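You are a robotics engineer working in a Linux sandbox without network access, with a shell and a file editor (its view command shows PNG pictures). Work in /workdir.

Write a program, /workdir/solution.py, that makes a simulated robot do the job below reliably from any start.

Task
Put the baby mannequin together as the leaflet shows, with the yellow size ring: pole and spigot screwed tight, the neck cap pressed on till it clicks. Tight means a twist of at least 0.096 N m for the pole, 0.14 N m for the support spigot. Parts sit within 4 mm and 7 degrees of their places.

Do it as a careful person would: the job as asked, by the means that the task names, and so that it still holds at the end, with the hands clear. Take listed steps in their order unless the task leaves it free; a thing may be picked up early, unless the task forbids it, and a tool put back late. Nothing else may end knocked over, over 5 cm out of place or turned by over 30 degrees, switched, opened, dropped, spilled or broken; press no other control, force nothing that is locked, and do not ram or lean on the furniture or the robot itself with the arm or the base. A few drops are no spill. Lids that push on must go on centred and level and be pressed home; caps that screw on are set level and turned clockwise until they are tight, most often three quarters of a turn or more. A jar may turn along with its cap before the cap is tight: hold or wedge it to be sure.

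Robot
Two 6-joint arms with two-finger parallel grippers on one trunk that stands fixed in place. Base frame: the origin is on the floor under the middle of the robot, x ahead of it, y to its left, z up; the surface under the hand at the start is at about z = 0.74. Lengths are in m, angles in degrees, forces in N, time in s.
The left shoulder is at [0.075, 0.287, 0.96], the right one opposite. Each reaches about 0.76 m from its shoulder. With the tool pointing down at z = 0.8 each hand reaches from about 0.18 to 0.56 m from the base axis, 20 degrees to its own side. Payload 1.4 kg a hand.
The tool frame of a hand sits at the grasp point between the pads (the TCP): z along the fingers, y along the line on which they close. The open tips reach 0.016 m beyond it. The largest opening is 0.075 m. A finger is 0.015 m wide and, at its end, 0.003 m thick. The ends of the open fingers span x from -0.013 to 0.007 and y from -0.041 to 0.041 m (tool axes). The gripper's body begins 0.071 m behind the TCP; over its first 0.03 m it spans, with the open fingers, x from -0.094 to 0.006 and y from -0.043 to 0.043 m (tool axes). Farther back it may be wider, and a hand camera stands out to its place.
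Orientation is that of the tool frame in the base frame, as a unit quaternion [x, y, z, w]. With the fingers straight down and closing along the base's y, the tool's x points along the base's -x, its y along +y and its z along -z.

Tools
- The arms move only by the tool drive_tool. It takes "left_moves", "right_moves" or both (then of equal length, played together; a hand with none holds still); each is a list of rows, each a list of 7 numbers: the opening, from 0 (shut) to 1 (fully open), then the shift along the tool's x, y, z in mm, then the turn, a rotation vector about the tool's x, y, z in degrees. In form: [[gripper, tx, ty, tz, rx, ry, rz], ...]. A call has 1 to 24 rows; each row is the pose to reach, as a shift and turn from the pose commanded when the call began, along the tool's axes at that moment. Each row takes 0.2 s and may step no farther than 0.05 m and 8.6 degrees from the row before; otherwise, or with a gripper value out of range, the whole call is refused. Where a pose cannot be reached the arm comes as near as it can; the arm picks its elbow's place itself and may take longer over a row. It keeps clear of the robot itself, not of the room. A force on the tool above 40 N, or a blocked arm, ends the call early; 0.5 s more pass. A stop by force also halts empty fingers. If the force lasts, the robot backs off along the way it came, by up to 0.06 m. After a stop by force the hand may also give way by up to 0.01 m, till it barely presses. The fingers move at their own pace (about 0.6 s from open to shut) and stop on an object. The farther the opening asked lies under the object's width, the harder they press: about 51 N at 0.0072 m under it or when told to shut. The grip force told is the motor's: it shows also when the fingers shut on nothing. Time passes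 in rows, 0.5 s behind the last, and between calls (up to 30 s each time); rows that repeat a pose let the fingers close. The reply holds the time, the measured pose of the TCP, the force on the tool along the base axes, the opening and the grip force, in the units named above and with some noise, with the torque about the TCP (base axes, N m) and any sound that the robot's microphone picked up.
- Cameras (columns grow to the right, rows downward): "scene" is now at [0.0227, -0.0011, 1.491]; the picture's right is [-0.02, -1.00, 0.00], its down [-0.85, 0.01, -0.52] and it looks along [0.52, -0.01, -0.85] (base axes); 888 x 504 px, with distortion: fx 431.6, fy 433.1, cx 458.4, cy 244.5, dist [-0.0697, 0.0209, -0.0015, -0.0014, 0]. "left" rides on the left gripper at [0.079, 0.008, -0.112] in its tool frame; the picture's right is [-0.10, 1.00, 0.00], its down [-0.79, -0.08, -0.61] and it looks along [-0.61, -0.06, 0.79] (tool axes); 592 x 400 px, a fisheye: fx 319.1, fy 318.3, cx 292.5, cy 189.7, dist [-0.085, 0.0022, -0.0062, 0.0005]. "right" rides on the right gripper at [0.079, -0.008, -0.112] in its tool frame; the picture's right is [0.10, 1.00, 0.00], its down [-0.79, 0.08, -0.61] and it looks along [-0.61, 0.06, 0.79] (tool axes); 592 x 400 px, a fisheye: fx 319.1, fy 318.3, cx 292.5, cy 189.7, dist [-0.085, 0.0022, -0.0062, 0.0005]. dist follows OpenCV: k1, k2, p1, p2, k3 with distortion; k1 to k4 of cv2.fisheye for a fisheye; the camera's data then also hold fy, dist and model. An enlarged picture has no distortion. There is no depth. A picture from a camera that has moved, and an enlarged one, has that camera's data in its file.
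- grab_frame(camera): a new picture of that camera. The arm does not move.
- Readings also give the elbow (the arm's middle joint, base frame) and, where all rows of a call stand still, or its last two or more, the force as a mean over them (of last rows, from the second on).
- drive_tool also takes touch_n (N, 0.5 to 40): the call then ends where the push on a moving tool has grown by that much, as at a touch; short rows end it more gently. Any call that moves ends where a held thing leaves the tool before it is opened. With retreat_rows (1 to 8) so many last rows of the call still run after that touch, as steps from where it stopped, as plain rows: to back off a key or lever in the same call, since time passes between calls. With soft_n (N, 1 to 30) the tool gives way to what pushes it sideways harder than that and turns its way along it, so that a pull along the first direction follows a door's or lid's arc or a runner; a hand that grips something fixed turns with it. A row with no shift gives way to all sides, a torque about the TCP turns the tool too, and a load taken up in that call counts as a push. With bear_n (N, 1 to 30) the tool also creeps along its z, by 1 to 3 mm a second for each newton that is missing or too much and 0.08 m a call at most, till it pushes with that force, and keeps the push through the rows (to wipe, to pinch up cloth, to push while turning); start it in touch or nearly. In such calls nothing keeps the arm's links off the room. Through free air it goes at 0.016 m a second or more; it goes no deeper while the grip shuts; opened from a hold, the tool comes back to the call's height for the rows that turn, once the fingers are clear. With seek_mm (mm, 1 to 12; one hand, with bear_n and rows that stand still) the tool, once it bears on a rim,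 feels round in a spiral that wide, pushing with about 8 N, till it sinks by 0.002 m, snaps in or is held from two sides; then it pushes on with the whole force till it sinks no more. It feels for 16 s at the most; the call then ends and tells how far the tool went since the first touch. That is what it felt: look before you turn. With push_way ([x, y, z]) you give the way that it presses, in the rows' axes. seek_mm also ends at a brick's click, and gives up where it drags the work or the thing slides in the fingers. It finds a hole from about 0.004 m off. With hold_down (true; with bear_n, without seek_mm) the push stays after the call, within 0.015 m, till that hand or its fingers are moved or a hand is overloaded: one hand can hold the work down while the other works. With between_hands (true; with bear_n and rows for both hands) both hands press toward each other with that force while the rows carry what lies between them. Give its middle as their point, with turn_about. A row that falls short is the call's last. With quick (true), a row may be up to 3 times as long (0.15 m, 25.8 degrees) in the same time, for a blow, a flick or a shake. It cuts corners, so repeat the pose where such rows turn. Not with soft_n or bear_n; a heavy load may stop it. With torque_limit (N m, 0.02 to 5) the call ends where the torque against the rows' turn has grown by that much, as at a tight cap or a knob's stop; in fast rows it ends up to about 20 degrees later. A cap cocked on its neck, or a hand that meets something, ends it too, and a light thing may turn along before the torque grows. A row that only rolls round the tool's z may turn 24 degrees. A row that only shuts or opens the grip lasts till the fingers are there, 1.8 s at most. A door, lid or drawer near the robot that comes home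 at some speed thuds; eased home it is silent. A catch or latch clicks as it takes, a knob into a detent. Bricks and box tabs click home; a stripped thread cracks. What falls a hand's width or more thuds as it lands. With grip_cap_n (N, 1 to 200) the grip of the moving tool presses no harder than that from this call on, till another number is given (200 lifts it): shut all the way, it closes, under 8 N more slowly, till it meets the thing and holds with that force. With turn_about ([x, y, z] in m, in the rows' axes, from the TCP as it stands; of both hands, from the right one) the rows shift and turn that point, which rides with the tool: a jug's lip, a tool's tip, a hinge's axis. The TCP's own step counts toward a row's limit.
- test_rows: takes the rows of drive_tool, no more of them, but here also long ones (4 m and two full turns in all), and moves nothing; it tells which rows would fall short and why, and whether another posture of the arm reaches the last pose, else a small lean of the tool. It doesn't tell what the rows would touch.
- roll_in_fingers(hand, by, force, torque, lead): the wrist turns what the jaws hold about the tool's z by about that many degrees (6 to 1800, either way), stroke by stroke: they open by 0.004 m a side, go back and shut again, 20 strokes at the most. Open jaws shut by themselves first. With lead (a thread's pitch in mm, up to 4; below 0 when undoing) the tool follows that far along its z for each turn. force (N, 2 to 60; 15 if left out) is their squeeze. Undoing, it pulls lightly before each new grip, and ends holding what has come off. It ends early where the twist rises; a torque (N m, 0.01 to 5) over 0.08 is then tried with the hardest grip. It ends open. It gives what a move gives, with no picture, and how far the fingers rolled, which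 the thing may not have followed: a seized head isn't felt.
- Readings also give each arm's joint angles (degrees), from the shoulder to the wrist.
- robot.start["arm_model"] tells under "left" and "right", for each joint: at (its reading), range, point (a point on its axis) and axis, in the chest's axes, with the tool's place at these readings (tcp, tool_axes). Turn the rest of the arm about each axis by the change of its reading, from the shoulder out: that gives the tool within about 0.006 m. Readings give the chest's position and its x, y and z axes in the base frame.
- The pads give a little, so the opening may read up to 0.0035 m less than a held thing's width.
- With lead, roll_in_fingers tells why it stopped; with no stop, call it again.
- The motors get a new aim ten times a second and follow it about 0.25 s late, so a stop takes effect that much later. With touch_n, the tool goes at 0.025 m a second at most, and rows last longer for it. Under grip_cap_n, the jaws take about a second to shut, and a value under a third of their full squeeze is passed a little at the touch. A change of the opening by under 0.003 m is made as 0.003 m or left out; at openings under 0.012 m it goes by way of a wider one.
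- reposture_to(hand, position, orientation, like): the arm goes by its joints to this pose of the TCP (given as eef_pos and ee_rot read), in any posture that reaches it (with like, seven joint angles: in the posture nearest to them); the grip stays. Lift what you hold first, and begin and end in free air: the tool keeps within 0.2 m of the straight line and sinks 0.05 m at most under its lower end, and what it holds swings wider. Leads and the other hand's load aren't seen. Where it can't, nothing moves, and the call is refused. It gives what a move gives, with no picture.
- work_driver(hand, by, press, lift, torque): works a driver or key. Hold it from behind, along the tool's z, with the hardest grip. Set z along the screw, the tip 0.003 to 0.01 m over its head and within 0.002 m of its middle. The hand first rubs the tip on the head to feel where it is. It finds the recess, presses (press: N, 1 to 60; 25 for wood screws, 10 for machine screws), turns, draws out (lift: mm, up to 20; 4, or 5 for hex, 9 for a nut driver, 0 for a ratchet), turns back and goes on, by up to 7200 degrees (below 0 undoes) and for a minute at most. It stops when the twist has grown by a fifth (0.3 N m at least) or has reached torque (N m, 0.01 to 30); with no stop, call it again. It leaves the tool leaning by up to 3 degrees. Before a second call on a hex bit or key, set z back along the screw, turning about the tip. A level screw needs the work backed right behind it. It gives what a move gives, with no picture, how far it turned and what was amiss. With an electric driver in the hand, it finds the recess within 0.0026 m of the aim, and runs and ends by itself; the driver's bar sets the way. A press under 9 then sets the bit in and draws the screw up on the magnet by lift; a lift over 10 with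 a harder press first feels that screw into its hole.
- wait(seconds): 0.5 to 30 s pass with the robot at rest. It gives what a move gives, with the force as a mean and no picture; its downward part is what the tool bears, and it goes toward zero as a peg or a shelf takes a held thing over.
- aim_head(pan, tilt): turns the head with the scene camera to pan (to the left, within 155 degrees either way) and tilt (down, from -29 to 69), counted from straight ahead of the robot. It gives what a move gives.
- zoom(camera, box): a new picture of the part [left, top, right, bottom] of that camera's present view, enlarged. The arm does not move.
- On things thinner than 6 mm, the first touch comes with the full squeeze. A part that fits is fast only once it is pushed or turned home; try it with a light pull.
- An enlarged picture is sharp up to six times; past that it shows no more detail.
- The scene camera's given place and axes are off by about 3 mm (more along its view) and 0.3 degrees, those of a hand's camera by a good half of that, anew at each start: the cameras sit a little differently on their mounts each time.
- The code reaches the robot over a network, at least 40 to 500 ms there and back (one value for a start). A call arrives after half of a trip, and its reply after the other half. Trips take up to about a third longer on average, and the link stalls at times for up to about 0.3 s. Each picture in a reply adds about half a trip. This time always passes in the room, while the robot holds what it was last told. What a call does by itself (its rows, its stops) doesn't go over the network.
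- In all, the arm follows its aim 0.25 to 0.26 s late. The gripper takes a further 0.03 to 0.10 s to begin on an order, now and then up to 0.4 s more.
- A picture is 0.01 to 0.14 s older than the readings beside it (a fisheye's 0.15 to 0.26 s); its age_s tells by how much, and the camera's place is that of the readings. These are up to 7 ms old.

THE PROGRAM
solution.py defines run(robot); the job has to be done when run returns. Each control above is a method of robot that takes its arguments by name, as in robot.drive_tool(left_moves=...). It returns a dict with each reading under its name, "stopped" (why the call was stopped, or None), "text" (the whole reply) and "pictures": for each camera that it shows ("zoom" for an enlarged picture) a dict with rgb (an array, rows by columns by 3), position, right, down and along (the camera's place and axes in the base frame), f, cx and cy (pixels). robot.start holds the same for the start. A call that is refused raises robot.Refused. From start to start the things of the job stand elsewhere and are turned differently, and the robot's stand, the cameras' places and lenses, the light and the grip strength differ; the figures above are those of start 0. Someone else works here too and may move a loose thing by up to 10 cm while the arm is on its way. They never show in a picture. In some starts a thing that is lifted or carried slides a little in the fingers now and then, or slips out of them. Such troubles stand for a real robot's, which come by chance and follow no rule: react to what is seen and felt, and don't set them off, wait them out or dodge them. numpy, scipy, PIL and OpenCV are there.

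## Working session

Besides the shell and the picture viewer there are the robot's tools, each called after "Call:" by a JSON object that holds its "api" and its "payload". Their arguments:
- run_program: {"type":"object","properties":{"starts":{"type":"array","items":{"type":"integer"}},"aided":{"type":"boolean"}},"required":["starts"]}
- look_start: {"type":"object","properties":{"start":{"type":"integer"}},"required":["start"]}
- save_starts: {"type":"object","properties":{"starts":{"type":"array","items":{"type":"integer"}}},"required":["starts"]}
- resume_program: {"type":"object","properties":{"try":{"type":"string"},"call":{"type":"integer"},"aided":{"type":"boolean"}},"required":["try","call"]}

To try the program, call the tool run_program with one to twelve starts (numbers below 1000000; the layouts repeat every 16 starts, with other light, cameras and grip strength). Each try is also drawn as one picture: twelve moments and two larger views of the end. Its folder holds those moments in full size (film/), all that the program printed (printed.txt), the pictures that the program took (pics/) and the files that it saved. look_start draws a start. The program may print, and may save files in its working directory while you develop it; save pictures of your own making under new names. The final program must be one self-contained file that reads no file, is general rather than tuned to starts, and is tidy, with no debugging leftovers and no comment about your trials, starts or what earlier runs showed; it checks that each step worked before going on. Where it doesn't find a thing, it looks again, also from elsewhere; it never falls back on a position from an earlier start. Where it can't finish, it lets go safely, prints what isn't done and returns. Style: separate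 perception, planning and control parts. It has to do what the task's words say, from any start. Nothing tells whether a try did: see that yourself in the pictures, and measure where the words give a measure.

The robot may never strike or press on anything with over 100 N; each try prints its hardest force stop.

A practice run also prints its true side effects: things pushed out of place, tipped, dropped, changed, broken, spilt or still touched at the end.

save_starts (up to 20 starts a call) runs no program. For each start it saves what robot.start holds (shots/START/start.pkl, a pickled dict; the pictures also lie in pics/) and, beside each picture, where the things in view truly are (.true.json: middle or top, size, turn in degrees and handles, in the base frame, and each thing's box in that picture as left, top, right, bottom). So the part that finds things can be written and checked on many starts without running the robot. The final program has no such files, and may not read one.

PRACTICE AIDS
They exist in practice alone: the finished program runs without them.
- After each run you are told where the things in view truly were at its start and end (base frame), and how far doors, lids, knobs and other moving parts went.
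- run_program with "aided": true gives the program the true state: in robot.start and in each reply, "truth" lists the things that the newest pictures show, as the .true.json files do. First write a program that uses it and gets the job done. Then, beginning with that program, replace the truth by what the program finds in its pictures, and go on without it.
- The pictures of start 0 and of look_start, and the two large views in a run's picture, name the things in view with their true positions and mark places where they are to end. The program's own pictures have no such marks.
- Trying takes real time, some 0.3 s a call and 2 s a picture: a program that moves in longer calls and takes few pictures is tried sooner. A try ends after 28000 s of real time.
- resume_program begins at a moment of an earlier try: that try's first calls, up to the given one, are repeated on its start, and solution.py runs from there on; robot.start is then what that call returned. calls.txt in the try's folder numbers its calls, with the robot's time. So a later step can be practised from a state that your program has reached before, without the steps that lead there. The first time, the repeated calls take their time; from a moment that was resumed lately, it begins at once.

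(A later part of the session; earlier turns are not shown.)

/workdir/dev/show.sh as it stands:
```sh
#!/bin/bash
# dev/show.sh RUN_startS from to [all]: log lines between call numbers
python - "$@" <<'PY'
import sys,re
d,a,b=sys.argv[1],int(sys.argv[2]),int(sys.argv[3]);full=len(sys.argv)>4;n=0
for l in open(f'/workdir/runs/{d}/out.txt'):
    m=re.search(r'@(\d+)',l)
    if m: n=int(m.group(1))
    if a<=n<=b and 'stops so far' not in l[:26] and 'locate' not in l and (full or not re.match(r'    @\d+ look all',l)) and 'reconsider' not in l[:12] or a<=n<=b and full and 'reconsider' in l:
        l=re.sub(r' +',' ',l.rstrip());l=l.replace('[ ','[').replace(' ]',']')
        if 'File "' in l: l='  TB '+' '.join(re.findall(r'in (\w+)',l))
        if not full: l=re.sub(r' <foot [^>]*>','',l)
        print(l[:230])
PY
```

View /tmp/m.png

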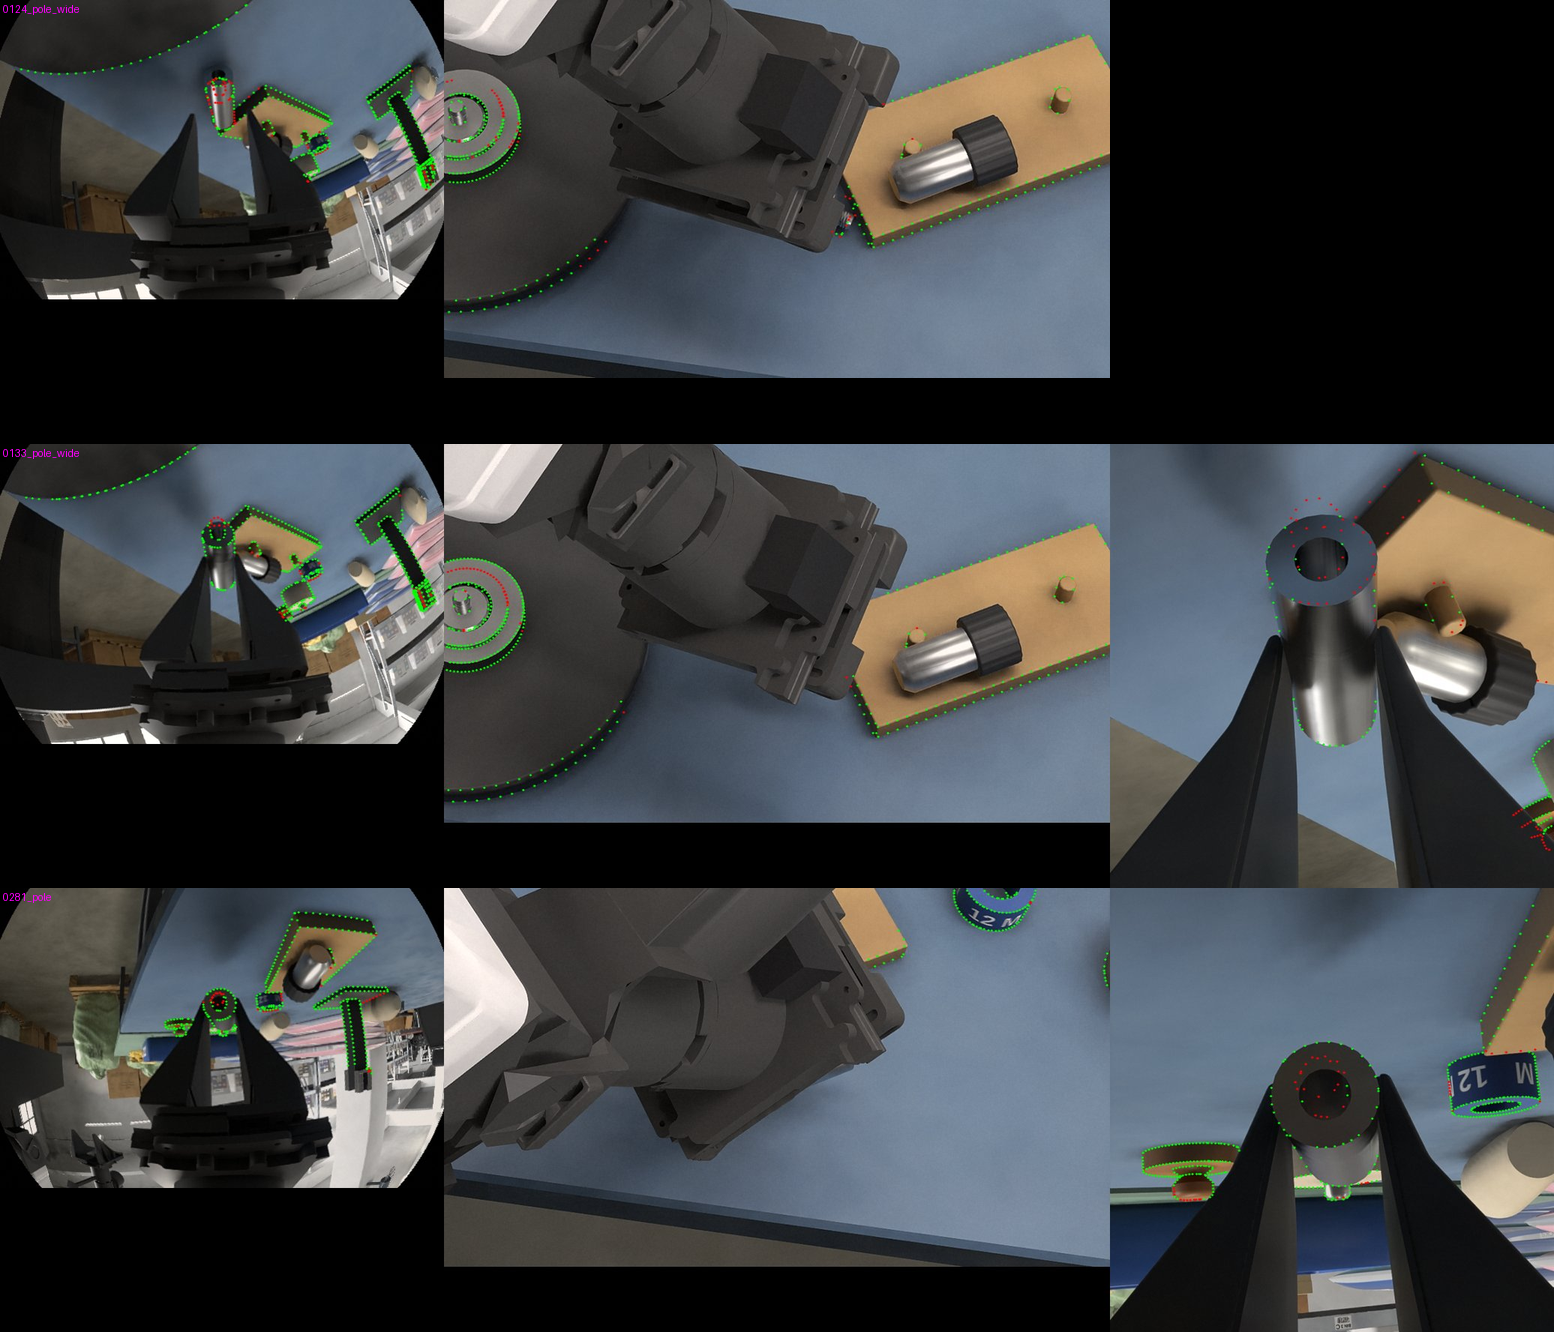

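```bash
cd /workdir; cat dev/harvest.py; echo; dev/show.sh 035_start82 872 889 all | cut -c1-190; echo; dev/show.sh 035_start83 615 641 all | cut -c1-190; echo;  dev/show.sh 035_start87 500 536 all | cut -c1-190; echo; dev/show.sh 035_start86 975 1030 all | cut -c1-190
```

```text
# replays a run offline with its own code and saves a snapshot before each Cell.sight / align call
import sys,os,pickle,json,glob,re,numpy as np
from PIL import Image
run=sys.argv[1];D=f'/workdir/runs/{run}';os.makedirs(f'/tmp/h/{run}',exist_ok=True);os.chdir(f'/tmp/h/{run}')
G={};exec(compile(open(D+'/solution.py').read(),'sol','exec'),G);globals().update({k:v for k,v in G.items() if not k.startswith('__') and k not in('run','print')})
LOG={n:(k,a,r) for n,k,a,r in pickle.load(open(D+'/log.pkl','rb'))}
LOOK={}
for l in open(D+'/out.txt'):
    m=re.match(r'\s+@(\d+) look',l)
    if m: LOOK.setdefault(int(m.group(1)),[]).append(l)
class Diverged(Exception): pass
FILES=dict(zip([n for n in LOG if LOG[n][0] in('zoom','grab_frame')],sorted(glob.glob(D+'/pics/*.png'),key=lambda f:int(os.path.basename(f).split('_')[0]))[3:]))
def pic(n):
    f=FILES[n];p={k:(np.array(v) if isinstance(v,list) else v) for k,v in json.load(open(f[:-4]+'.json')).items()}
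    p['rgb']=np.array(Image.open(f).convert('RGB'));p['file']=f;return f.split('_')[-1][:-4],p
class Rep:
    Refused=KeyError;truth=None;time=0;t0=0;troubles=-99
    def __init__(s,n): s.n=n;s.start=pickle.load(open(D+'/start.pkl','rb'))
    def __getattr__(s,k):
        def f(**a):
            s.n+=1
            if s.n not in LOG or LOG[s.n][0]!=k: raise Diverged(s.n)
            r=dict(LOG[s.n][2])
            if k in('zoom','grab_frame'): r['pictures']=dict([pic(s.n)])
            return r
        return f
vi=View.__init__
def init(self,p,*a): vi(self,p,*a);self.file=p.get('file')
View.__init__=init
G['sheet']=lambda *a:None;G['draw']=lambda *a:None;SNAP=[];seen={}
def snapshot(c,views,sought,hands,reach):
    fr={id(h.tool):h.name for h in c.hands};fr.update({id(b):i for i,b in enumerate(c.things)});fr[id(c.head)]='head'
    return dict(run=run,n=c.robot.n,head=c.head.T.copy(),things=[(b.name,b.T.copy(),b.spread.copy(),fr.get(id(b.parent))) for b in c.things],
      hands=[({k:np.copy(getattr(h,k)) for k in('errors','covariance','lash','mount','q','width')},fr.get(id(h.load))) for h in c.hands],
      views=[(v.file,v.T.copy(),fr.get(id(v.parent))) for v in views],sought=[fr[id(b)] for b in sought],with_hands=[h.name for h in hands],reach=reach,caller=[sys._getframe(k).f_code.co_name for k in(2,3,4,5)])
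def report(cell,views,sought,hands,sg,scale):
    if hands or sg.denied or scale:
        k=seen[cell.robot.n]=seen.get(cell.robot.n,-1)+1;ls=LOOK.get(cell.robot.n,[])
        if k<len(ls) and SNAP and SNAP[-1]['n']==cell.robot.n and 'truth' not in SNAP[-1]:
            m=re.findall(r'<(\w+) \[[^\]]*\] y(\S+) t(\d+) err \[([^\]]*)\]',ls[k])
            same=f'all {sg.fit.support()[0]:.2f}' in ls[k]
            if len(m)==len(sought) and same: SNAP[-1]['truth']=[(b.middle()-np.array(x[3].split(),float)*1e-3,float(x[1]),float(x[2])) for b,x in zip(sought,m)]
G['report']=report
s0=Cell.sight
def sight(c,views,sought,hands,reach):
    if hands: SNAP.append(snapshot(c,views,sought,hands,reach))
    return s0(c,views,sought,hands,reach)
Cell.sight=sight
for f in sorted(glob.glob(D+'/state_*.pkl')):
    if 'trouble' in f: continue
    d=pickle.load(open(f,'rb'));r=Rep(d['n']);job=Assembly(r);restore(job,d);name=f.split('_')[-1][:-4];seen[r.n]=99
    for h in job.cell.hands: h.squeeze=0
    try: job.do(name[:-1],int(name[-1]))
    except Trouble:
        try: job.recover()
        except Diverged as e: print(run,name,'diverged in recover',e)
    except Diverged as e: print(run,name,'diverged',d['n'],e)
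print(run,len(SNAP),sum('truth' in s for s in SNAP))
pickle.dump([s for s in SNAP if 'truth' in s],open(f'/workdir/dev/corpus/{run}.pkl','wb'))

 @873 look all 0.60 r0.3 arm [0.64, 0.54, 0.59] n56 d0.3/0.6 <arm [462 12 999] y-94 t1 err [0.9 3.8 1.6] t1> foot [0.54, 0.58, 0.63] n65 d0.8/0.2 <foot [471 125 756] y-168 t0 err [0.1 4.6 1.
 @873 look* all 0.60 r0.3 arm [0.64, 0.54, 0.59] n56 d0.3/0.7 <arm [462 12 999] y-94 t1 err [0.9 3.8 1.6] t1> foot [0.54, 0.58, 0.63] n65 d0.9/0.2 <foot [471 125 756] y-168 t0 err [0.2 4.6 1
 @873 look* all 0.60 r0.3 arm [0.64, 0.56, 0.59] n56 d1.1/1.4 <arm [462 12 999] y-94 t1 err [1. 3.8 1.6] t1> foot [0.54, 0.58, 0.63] n65 d0.9/0.2 <foot [471 125 756] y-168 t0 err [0.2 4.6 1.
 @873 look all 0.60 r0.3 arm [0.64, 0.56, 0.6] n56 d0.8/1.3 <arm [462 12 999] y-94 t1 err [1. 3.8 1.6] t1> foot [0.59, 0.56, 0.62] n120 d0.8/0.2 <foot [471 125 756] y-168 t0 err [0.1 4.6 1.5
 align 0.6 [0.6]
 @873 seen True [0.63 -0.4 -29.42] of 31 [0.3 -1. -0.3]
 @878 look all 0.68 r1.3 arm [0.68, 0.78] n76 d2.8/4.1 <arm [463 13 997] y-94 t3 err [1.4 4.1 1.1] t2> foot [0.61, 0.67] n414 d0.2/0.1 <foot [471 125 756] y-168 t0 err [0.3 4.4 1.3] t1>
 @878 look all 0.68 r1.3 arm [0.69, 0.76] n74 d2.8/4.3 <arm [463 13 997] y-94 t3 err [1.5 4.1 1.] t2> foot [0.61, 0.66] n412 d0.2/0.1 <foot [471 125 756] y-168 t0 err [0.3 4.4 1.3] t1>
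 align 0.73 [0.73]
 seat True 2.05 1.81 <arm [463 13 997] y-94 t3 err [1.5 4.1 1.] t2> <chest [471 125 1046] y-94 t0 err [0.8 3.8 0.1] t0>
===== neck1 @878 sim 1457 real 2382 cpu 229
plan neck @885 cpu230 5.1 ['r w54 t10'] False [380 -250 741]
 @888 look DENIED all 0.37 r1.6 neck [0.0, 0.0] n1 d0.2/0.0 <neck [505 -272 761] y138 t0 err [-26.3 -75.4 0.6] t0>
 @888 look* DENIED all 0.38 r1.5 neck [0.0, 0.02] n3 d8.6/0.8 <neck [505 -272 761] y138 t0 err [-24.7 -67.1 0.5] t0>
PRINT The neck: the neck is not where it was.
  TB fetch confirm
===== trouble @888 sim 1473 real 2400 cpu 231

 @627 look all 0.70 l1.4 chest [0.56, 0.8] n133 d0.5/0.1 <chest [547 599 857] y-82 t2 err [0.6 1.6 0.3] t2>
 @627 look* all 0.70 l1.4 chest [0.57, 0.8] n133 d0.5/0.1 <chest [547 599 857] y-82 t2 err [0.6 1.7 0.3] t2>
plan chest @627 cpu165 0.15 ['l w31 t52'] True [481 176 978]
 @632 look all 0.57 l2.0 chest [0.48, 0.48, 0.75] n130 d0.5/0.4 <chest [481 176 1100] y-90 t2 err [0.1 -0.5 0.7] t2> foot [0.0, 0.0, 0.54] n85 d0.3/0.1 <foot [482 176 756] y24 t0 err [0.4 0.
 @632 look* all 0.57 l2.0 chest [0.48, 0.48, 0.75] n131 d0.5/0.5 <chest [481 176 1100] y-90 t2 err [0.1 -0.5 0.7] t2> foot [0.0, 0.0, 0.54] n86 d0.4/0.0 <foot [482 176 756] y24 t0 err [0.4 0
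 @632 look* all 0.57 l2.0 chest [0.49, 0.49, 0.75] n132 d2.3/1.7 <chest [481 176 1100] y-90 t2 err [0.1 -0.5 0.8] t2> foot [0.0, 0.0, 0.54] n86 d0.4/0.0 <foot [482 176 756] y24 t0 err [0.4 0
 @639 look DENIED all 0.54 l0.5 chest [0.56, 0.54, 0.8] n145 d0.2/0.2 <chest [481 177 1076] y-91 t0 err [-0.3 0. 0.6] t0> foot [0.0, 0.0, 0.4] n69 d0.2/0.2 <foot [482 176 756] y24 t0 err [0.
 @639 look* DENIED all 0.54 l0.4 chest [0.56, 0.54, 0.8] n144 d0.2/0.2 <chest [481 177 1076] y-91 t0 err [-0.3 0. 0.6] t0> foot [0.0, 0.0, 0.4] n69 d0.4/0.1 <foot [482 176 756] y24 t0 err [0
 @639 look* all 0.56 l0.4 chest [0.56, 0.55, 0.8] n144 d0.2/0.2 <chest [481 177 1076] y-91 t0 err [-0.3 0. 0.6] t0> foot [0.0, 0.0, 0.43] n71 d1.5/0.7 <foot [482 176 756] y24 t0 err [-0.9 -0
PRINT The chest: the chest or the foot is not where it was.
  TB hover confirm
===== trouble @640 sim 1036 real 1709 cpu 169

plan arm @501 cpu147 1.03 ['l w45 t51'] True [415 -134 781]
 @505 look all 0.70 l1.5
 reconsider [0.0, -0.0, 0.0, 0.0, 0.0, 0.0, 0.0, 0.0, 0.0, 0.0, 0.0, 0.0, 0.0, 0.0] 0.0 [0.0] <arm [640 26 764] y-96 t96 err [3.7 5.2 0.6] t94> <arm [640 26 764] y-96 t96 err [3.5 5.8 0.6] t
 @506 look all 0.69 l0.3 arm [0.65, 0.55] n28 d1.7/1.2 <arm [640 26 764] y-96 t96 err [4.1 5.6 -0.8] t95>
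 @509 look all 0.68 l0.4 arm [0.61, 0.53] n24 d0.8/0.4 <arm [640 26 764] y-96 t96 err [3.7 5.7 0.2] t95>
 trimmed [-1.87 -1.61 0.93 5.78 -11.1 -1.46]
 width 42.4 44.97 51.7
 @522 look all 0.73 l1.2 arm [0.58, 0.79] n32 d0.3/0.6 <arm [653 36 804] y-96 t96 err [3.8 5.6 0.3] t95>
 @522 look* all 0.73 l1.3 arm [0.61, 0.76] n32 d0.4/1.1 <arm [653 36 804] y-96 t96 err [4. 5.5 -0.6] t95>
plan arm @522 cpu156 0.11 ['l w44 t53'] True [415 -134 781]
 @526 look all 0.73 l1.3 arm [0.59, 0.0] n23 d0.9/0.9 <arm [425 -184 799] y-116 t95 err [2.7 3.2 0.1] t94>
 @526 look* all 0.74 l1.3 arm [0.62, 0.0] n25 d1.1/2.2 <arm [425 -184 799] y-116 t95 err [2.6 3.5 0.1] t94>
 @526 look* all 0.73 l1.3 arm [0.57, 0.0] n23 d0.7/1.2 <arm [425 -184 799] y-116 t95 err [2.2 3.1 0.3] t95>
 put down [2.12 -0.93 0.14 -1.13 0.3 2.2]
 @535 look DENIED all 0.73 l1.2 arm [0.27, 0.0] n11 d5.2/2.5 <arm [412 -193 763] y-93 t103 err [15.8 12.3 6.3] t95>
 @535 look* DENIED all 0.73 l1.3 arm [0.36, 0.0] n16 d18.4/9.9 <arm [412 -193 763] y-93 t103 err [0.6 14.1 8.] t102>
PRINT The hip: the arm is not where it was.
  TB set_aside confirm
===== trouble @535 sim 1021 real 1638 cpu 161

plan arm @977 cpu236 inf [] False False
 @980 look all 0.72 r1.9 arm [0.79, 0.74] n62 d2.2/0.9 <arm [687 -122 763] y-123 t91 err [1.7 -1.8 -0.] t92>
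 @983 look all 0.73 r1.6 arm [0.8, 0.74] n62 d0.8/0.3 <arm [687 -122 763] y-123 t91 err [1.4 -1.8 0.5] t92>
 @995 look DENIED all 0.62 r0.7 arm [0.68, 0.25] n32 d18.6/11.9 <arm [703 -104 761] y-109 t77 err [-8.8 5. 3.5] t91>
 @995 look* all 0.65 r0.5 arm [0.77, 0.42] n46 d28.9/13.9 <arm [703 -104 761] y-109 t77 err [0.5 -1.3 2.6] t91>
plan arm @995 cpu256 inf [] False False
 @998 look all 0.62 r1.3 arm [0.6, 0.44] n50 d2.0/1.8 <arm [703 -104 761] y-109 t77 err [1.1 -1.4 2.2] t90>
 @1001 look all 0.61 r0.8 arm [0.57, 0.43] n50 d1.6/0.5 <arm [703 -104 761] y-109 t77 err [1.3 -1.4 2.] t90>
 @1013 look DENIED all 0.59 r2.3 arm [0.88, 0.25] n23 d24.5/22.6 <arm [703 -96 761] y-100 t77 err [-16.2 10.3 4.8] t108>
 @1013 look* all 0.62 r2.3 arm [0.39, 0.41] n35 d27.5/14.1 <arm [703 -96 761] y-100 t77 err [-8.3 1.1 5.3] t91>
plan arm @1013 cpu285 inf [] False False
 @1017 look DENIED all 0.63 r1.9 arm [0.28, 0.71] n18 d1.3/0.3 <arm [703 -96 761] y-100 t77 err [-7.5 1. 4.4] t91>
 @1017 look* all 0.69 r1.9 arm [0.64, 0.8] n35 d13.6/19.3 <arm [703 -96 761] y-100 t77 err [2.4 -2.1 -0.3] t81>
 @1020 look all 0.64 r1.0 arm [0.46, 0.0] n9 d0.7/0.3 <arm [703 -96 761] y-100 t77 err [2.1 -2. 0.5] t81>
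PRINT The arm: a pose is out of reach.
  TB line np solve
===== trouble @1026 sim 1981 real 3069 cpu 308
===== arm2 @1030 sim 1997 real 3082 cpu 311
```

```bash
cd /workdir && ls && wc -l src/*.py
```

```text
dev
exp
pics
runs
shots
solution.py
src
src_030
src_033
src_035
start0
   110 src/00_head.py
   115 src/10_shapes.py
    85 src/15_parts.py
    25 src/16_rests.py
   314 src/20_fit.py
    93 src/40_kin.py
   206 src/45_hand.py
   253 src/46_find.py
   268 src/47_cell.py
   177 src/50_room.py
   100 src/52_grasps.py
    44 src/53_joints.py
   412 src/55_plans.py
   196 src/60_motion.py
   187 src/65_insert.py
   278 src/70_skills.py
   174 src/80_job.py
  3037 total
```

```bash
cd /workdir && cat src/00_head.py src/10_shapes.py src/15_parts.py src/16_rests.py
```

```text
"""Puts the baby mannequin together as its leaflet shows."""
import contextlib
import copy
import functools
import itertools
from collections import Counter

import cv2
import numpy as np
from scipy.ndimage import minimum_filter1d
from scipy.sparse.csgraph import dijkstra
from scipy.spatial import cKDTree
from scipy.spatial.distance import cdist
from scipy.spatial.transform import Rotation

TABLE_Z = 0.74
MM = 0.001
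DEG = np.pi / 180
EX, EY, UP = np.eye(3)
HANDS = ("left", "right")


class Trouble(Exception):
    """A step did not work out."""


class Stopped(Trouble):
    """The robot ended a move early."""


# ======================================================================================
# Geometry
# ======================================================================================

def norm(v):
    v = np.asarray(v)
    return np.sqrt(np.einsum("...i,...i", v, v))


def unit(v):
    v = np.asarray(v, float)
    return v / np.maximum(norm(v), 1e-12)[..., None]


def rot(vector):
    return cv2.Rodrigues(np.asarray(vector, float))[0]


def rotvec(R):
    return Rotation.from_matrix(R).as_rotvec()


def pose(R=None, p=(0, 0, 0)):
    T = np.eye(4)
    if R is not None:
        T[:3, :3] = R
    T[:3, 3] = p
    return T


def shift(v):
    return pose(None, v)


def turn(vector, about=(0, 0, 0)):
    R = rot(vector)
    return pose(R, about - R @ about)


def inv(T):
    return pose(T[:3, :3].T, -T[:3, :3].T @ T[:3, 3])


def apply(T, points):
    return np.asarray(points) @ T[:3, :3].T + T[:3, 3]


def twist(T):
    return np.r_[T[:3, 3], rotvec(T[:3, :3])]


def untwist(v):
    return pose(rot(v[3:]), v[:3])


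def angle(a, b):
    return np.arctan2(norm(np.cross(a, b)), np.dot(a, b))


def swing(a, b):
    """The rotation vector of the shortest turn from direction a to direction b."""
    return unit(np.cross(a, b)) * angle(a, b)


def blend(A, B, t):
    R = A[:3, :3] @ rot(t * rotvec(A[:3, :3].T @ B[:3, :3]))
    return pose(R, (1 - t) * A[:3, 3] + t * B[:3, 3])


def heading(azimuth):
    return np.array([np.cos(azimuth), np.sin(azimuth), 0.0])


def wrap(a, period=2 * np.pi):
    return (a + period / 2) % period - period / 2


def yaw_of(T):
    return np.arctan2(T[1, 0], T[0, 0])


# ======================================================================================
# Shapes of the things (all measures in mm)
# ======================================================================================

TABLE, CREAM, WOOD, YELLOW, BLUE, BOARD, BLACK, STEEL, PAPER, OTHER = range(10)


def loft(material, sections, sides=32, power=2.0, at=np.eye(4)):
    """A solid through sections (radius, z) or (half length, half width, z), from below."""
    t = np.arange(sides) * 2 * np.pi / sides
    x, y = (np.sign(c) * np.abs(c) ** (2 / power) for c in (np.cos(t), np.sin(t)))
    rings = [np.c_[s[0] * x, s[-2] * y, np.full(sides, s[-1])] for s in sections]
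    return material, apply(at, np.array(rings) * MM)


def rod(material, sections, **more):
    """A loft that is closed at both ends."""
    return loft(material, [(0, sections[0][-1]), *sections, (0, sections[-1][-1])], **more)


def block(material, sections, x=0.0, y=0.0, at=np.eye(4)):
    """A solid through rectangular sections (half length, half width, z) round (x, y)."""
    sections = [(0, 0, sections[0][2]), *sections, (0, 0, sections[-1][2])]
    corners = ((1, 1), (-1, 1), (-1, -1), (1, -1))
    rings = [[(x + i * a, y + j * b, z) for i, j in corners] for a, b, z in sections]
    return material, apply(at, np.array(rings) * MM)


def box(material, xs, ys, zs, at=np.eye(4)):
    a, b = (xs[1] - xs[0]) / 2, (ys[1] - ys[0]) / 2
    return block(material, [(a, b, z) for z in zs], np.mean(xs), np.mean(ys), at)


class Shape:
    """A mesh of four-sided faces that knows its outline from any viewpoint."""

    def __init__(self, *solids):
        quads, materials, owners, edges, pairs = [], [], [], [], []
        for number, (material, rings) in enumerate(solids):
            low, high = rings[:-1], rings[1:]
            faces = np.stack([low, np.roll(low, -1, 1), np.roll(high, -1, 1), high], 2)
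            faces = faces.reshape(-1, 4, 3)
            sides = {}
            for i, face in enumerate(np.round(faces * 1e6).astype(int).tolist(), len(owners)):
                for k in range(4):
                    a, b = tuple(face[k - 1]), tuple(face[k])
                    if a != b:
                        sides.setdefault((min(a, b), max(a, b)), []).append(i)
            edges += [ends for ends, both in sides.items() if len(both) == 2]
            pairs += [both for both in sides.values() if len(both) == 2]
            quads.append(faces)
            materials += [material] * len(faces)
            owners += [number] * len(faces)
        self.solids = [rings.reshape(-1, 3) for _, rings in solids]
        self.quads = q = np.concatenate(quads)
        self.material, self.owner = np.array(materials), np.array(owners)
        self.edges, self.pairs = np.array(edges) * 1e-6, np.array(pairs)
        areas = np.cross(q[:, 2] - q[:, 0], q[:, 3] - q[:, 1]) / 2
        self.normals, self.areas, self.middles = unit(areas), norm(areas), q.mean(1)
        bend = (self.normals[self.pairs[:, 0]] * self.normals[self.pairs[:, 1]]).sum(1)
        self.sharp = bend < np.where(self.material[self.pairs[:, 0]] == CREAM, 0.45, 0.65)
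        self.corners = np.unique(q.reshape(-1, 3).round(6), axis=0)
        self.centre = (self.corners.min(0) + self.corners.max(0)) / 2
        self.radius = norm(self.corners - self.centre).max()

    def cast(self, eye, rays):
        """Distance along each unit ray to the first face, and that face (-1: none)."""
        depth, face = np.full(len(rays), np.inf), np.full(len(rays), -1)
        along = rays @ (self.centre - eye)
        near = np.flatnonzero(norm(self.centre - eye) ** 2 - np.maximum(along, 0) ** 2
                              < self.radius ** 2)
        if len(near):
            height = ((self.middles - eye) * self.normals).sum(1)
            front = np.flatnonzero(height < 0)
            q = self.quads[front] - eye
            walls = np.cross(q, np.roll(q, -1, 1)).astype(np.float32)
            parts = np.array_split(rays[near].astype(np.float32), len(near) // 1500 + 1)
            i, j = np.nonzero(np.concatenate([functools.reduce(np.maximum, (part @ walls[:, k].T for k in range(4)))
                                              <= 1e-10 for part in parts]))
            i, j = near[i], front[j]
            t = height[j] / np.minimum((rays[i] * self.normals[j]).sum(1), -1e-9)
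            order = np.argsort(-t)
            depth[i[order]], face[i[order]] = t[order], j[order]
        return depth, face

    def outline(self, eye, step):
        """Points on the silhouette and the creases, their directions, and which are creases."""
        front = ((eye - self.middles) * self.normals).sum(1) > 0
        a, b = front[self.pairs].T
        chosen = np.flatnonzero((a != b) | (self.sharp & a))
        start, run = self.edges[chosen, 0], np.diff(self.edges[chosen], axis=1)[:, 0]
        lengths = norm(np.cross(run, unit(start - eye)))
        ends = np.cumsum(lengths)
        marks = np.arange(step / 2, ends[-1], step) if len(ends) else np.zeros(0)
        i = np.searchsorted(ends, marks)
        points = start[i] + run[i] * (1 - (ends[i] - marks) / lengths[i])[:, None]
        return points, unit(run[i]), (a & b)[chosen[i]]

    def surface(self, count):
        """Points spread over the faces, and the face of each."""
        ends = np.cumsum(self.areas)
        faces = np.searchsorted(ends, (np.arange(count) + 0.5) * ends[-1] / count)
        s, t = ((np.arange(count)[:, None] * [0.7549, 0.5698]) % 1).T[:, :, None]
        q = self.quads[faces]
        t = np.where(norm(q[:, 0] - q[:, 1])[:, None] < 1e-9, np.sqrt(t), t)
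        t = np.where(norm(q[:, 2] - q[:, 3])[:, None] < 1e-9, 1 - np.sqrt(t), t)
        low, high = q[:, 0] + s * (q[:, 1] - q[:, 0]), q[:, 3] + s * (q[:, 2] - q[:, 3])
        return low + t * (high - low), faces



@functools.cache
def cloud(shape, spacing=2.5 * MM):
    return shape.surface(min(int(shape.areas.sum() / spacing ** 2), 20000))[0]

def ring(material, sections, sides=32):
    return loft(material, sections + sections[:1], sides)


def torso(sections):
    return rod(CREAM, sections, sides=48, power=2.4)


def tenon(z):
    return block(WOOD, [(25, 14, z), (25, 14, z + 19.7), (22.1, 11.1, z + 24)])


def slots(x, top):
    """The two upright T-slots on opposite sides, their back faces at a distance x."""
    walls = []
    for at in (np.eye(4), turn(UP * np.pi)):
        walls += [box(STEEL, (x - 3, x), (-14, 14), (top - 35, top), at),
                  box(STEEL, (x, x + 7.9), (-14, 14), (top - 35, top - 31), at)]
        for side in (1, -1):
            walls += [box(STEEL, (x, x + 7.9), sorted((side * 8.5, side * 14)), (top - 31, top), at),
                      box(STEEL, (x + 5, x + 7.9), sorted((side * 4.5, side * 8.5)), (top - 31, top), at)]
    return walls


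# The sections of a mannequin arm: offset from the tab's face, half length, half width, height.
LIMB = np.array([(59.8, 15.5, 16.9, -106.5), (55.2, 18.9, 19.8, -89), (41.9, 22.3, 23.2, -39.4),
                 (31.4, 24.2, 25.2, -1), (29.1, 22.5, 23.9, 17.5), (25.1, 17.2, 20.1, 30.2),
                 (18.6, 9, 11.7, 38.7)])


def limb():
    material, rings = rod(CREAM, LIMB[:, 1:].tolist(), sides=24)
    rings[:, :, 0] += np.r_[LIMB[0, 0], LIMB[:, 0], LIMB[-1, 0]][:, None] * MM
    return material, rings


def stud(z, top):
    return rod(STEEL, [(3.9, z), (3.9, top - 1.6), (3.05, top)], sides=16)


SHAPES = {
    "foot": Shape(rod(BLACK, [(85, 0), (85, 8.5), (83.8, 10)], sides=64),
                  rod(STEEL, [(11.8, 10), (11.8, 22)]), stud(22, 33)),
    "cover": Shape(ring(STEEL, [(12.5, 0), (27, 0), (27, 9), (20, 9), (20, 12), (12.5, 12)], 40)),
    "pole": Shape(loft(STEEL, [(0, 14), (4.2, 14), (4.2, 0), (9, 0), (9, 55), (0, 55)]), stud(55, 66)),
    "yellow": Shape(ring(YELLOW, [(9.5, 0), (17, 0), (17, 18), (9.5, 18)])),
    "blue": Shape(ring(BLUE, [(9.5, 0), (17, 0), (17, 18), (9.5, 18)])),
    "spigot": Shape(loft(BLACK, [(0, 12), (4.2, 12), (4.2, 0), (13.55, 0), (13.55, 19.8), (0, 19.8)]),
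                    rod(STEEL, [(10, 19.8), (10, 49.6), (7.05, 53.7)])),
    "hip": Shape(torso([(77.7, 55.3, 62), (78.3, 58.1, 79.5), (75.3, 59.3, 110.3)]), tenon(110.3),
                 *[rod(CREAM, [(28.9, 32.8, 0), (31.4, 44.3, 62)], at=shift(EX * side * 47 * MM))
                   for side in (1, -1)]),
    "waist": Shape(torso([(75.1, 59, 0), (74.7, 60.1, 25), (73.4, 59.2, 50), (72.3, 57.3, 70.3)]),
                   tenon(70.3)),
    "chest": Shape(torso([(72.2, 57.2, 0), (73.3, 55.4, 29), (74.4, 50.3, 60), (74.1, 43.2, 82.4),
                          (69.4, 38.2, 95.4), (38.9, 28.1, 115.3)]),
                   rod(WOOD, [(14.9, 115.3), (14.9, 132.8), (12.1, 137)]), *slots(75.3, 85)),
    "arm": Shape(limb(), box(STEEL, (0, 3), (-7.4, 7.4), (0, 27))),
    "neck": Shape(rod(CREAM, [(27.15, 0), (27, 34)], sides=40),
                  rod(STEEL, [(5.9, 34), (5.9, 41), (4.5, 43)], sides=20)),
    "cap": Shape(rod(WOOD, [(27.6, 0), (27.6, 10)], sides=40),
                 rod(WOOD, [(11.8, 10), (6.8, 13.8), (11.1, 18), (11.1, 25), (9.1, 26.7)], sides=24)),
    "board": Shape(box(BOARD, (-70, 70), (-30, 30), (0, 11.2)),
                   *[rod(BOARD, [(3.8, 11.2), (3.8, 23), (2.8, 24)], sides=16, at=shift(EX * side * 38 * MM))
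                     for side in (1, -1)]),
    "holder": Shape(box(BLACK, (-60, 60), (-45, 45), (0, 6.3)),
                    box(BLACK, (-11.4, 11.4), (-13.2, 13.2), (6.3, 148.6)), *slots(16, 155)),
    "leaflet": Shape(box(PAPER, (0, 3), (-213, 213), (2, 306), turn(EY * 31 * DEG)),
                     box(PAPER, (0, 190), (-213, 213), (0, 3))),
}

MASSES = {"foot": 1.35, "cover": 0.05, "pole": 0.09, "yellow": 0.015, "spigot": 0.08, "hip": 0.28, "waist": 0.15,
          "chest": 0.38, "arm": 0.05, "neck": 0.03, "cap": 0.02}

# The sections of a finger in the tool frame: z, from x, to x, thickness.
FINGER = np.array([(-54, -60, 12, 18.5), (-40, -42.3, 10.7, 14.4), (-20, -31, 8.7, 8), (0, -18.4, 6.5, 4.8),
                   (13, -7.6, 6.2, 3.2), (16, -4.4, 6.1, 2.3)])


def finger(side):
    """One finger with its gripping face at y = 0."""
    rings = [[(high, t, z), (low, t, z), (low, 0, z), (high, 0, z)] for z, low, high, t in FINGER]
    rings = np.array([[np.mean(rings[0], 0)] * 4, *rings, [np.mean(rings[-1], 0)] * 4]) * MM
    return Shape((BLACK, rings if side > 0 else (rings * [1, -1, 1])[:, ::-1]))


def resting(shape, down):
    """The pose in which a shape lies on the table with this side down, its middle over the origin."""
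    R = rot(swing(down, -UP)) if down[2] < 0.999 else rot(EX * np.pi)
    middle = R @ shape.centre
    return pose(R, (-middle[0], -middle[1], TABLE_Z - (shape.corners @ R[2]).min()))


def lying(shape, roll):
    """The same for a long shape that lies on its side, rolled so far."""
    downs = [heading(roll) * np.cos(a) + UP * np.sin(a) for a in np.arange(-35, 36) * DEG]
    weight = np.average(shape.middles, 0, shape.areas)
    return resting(shape, min(downs, key=lambda down: ((shape.corners - weight) @ down).max()))


RESTS = {name: [resting(SHAPES[name], -UP)] for name in SHAPES}
RESTS.update({name: [lying(SHAPES[name], 0)] for name in ("pole", "spigot")})
RESTS["arm"] = [lying(SHAPES["arm"], roll * DEG) for roll in range(0, 360, 30)]

# In how many ways a thing that is not round looks the same about its z.
SYMMETRY = {"hip": 2, "waist": 2, "chest": 2, "board": 2, "holder": 2, "arm": 1, "leaflet": 1}
LYING = ("arm", "pole", "spigot")
RINGS = ("cover", "yellow")
FLAT = ("foot", "holder", "board", "yellow", "blue", "cover")
```

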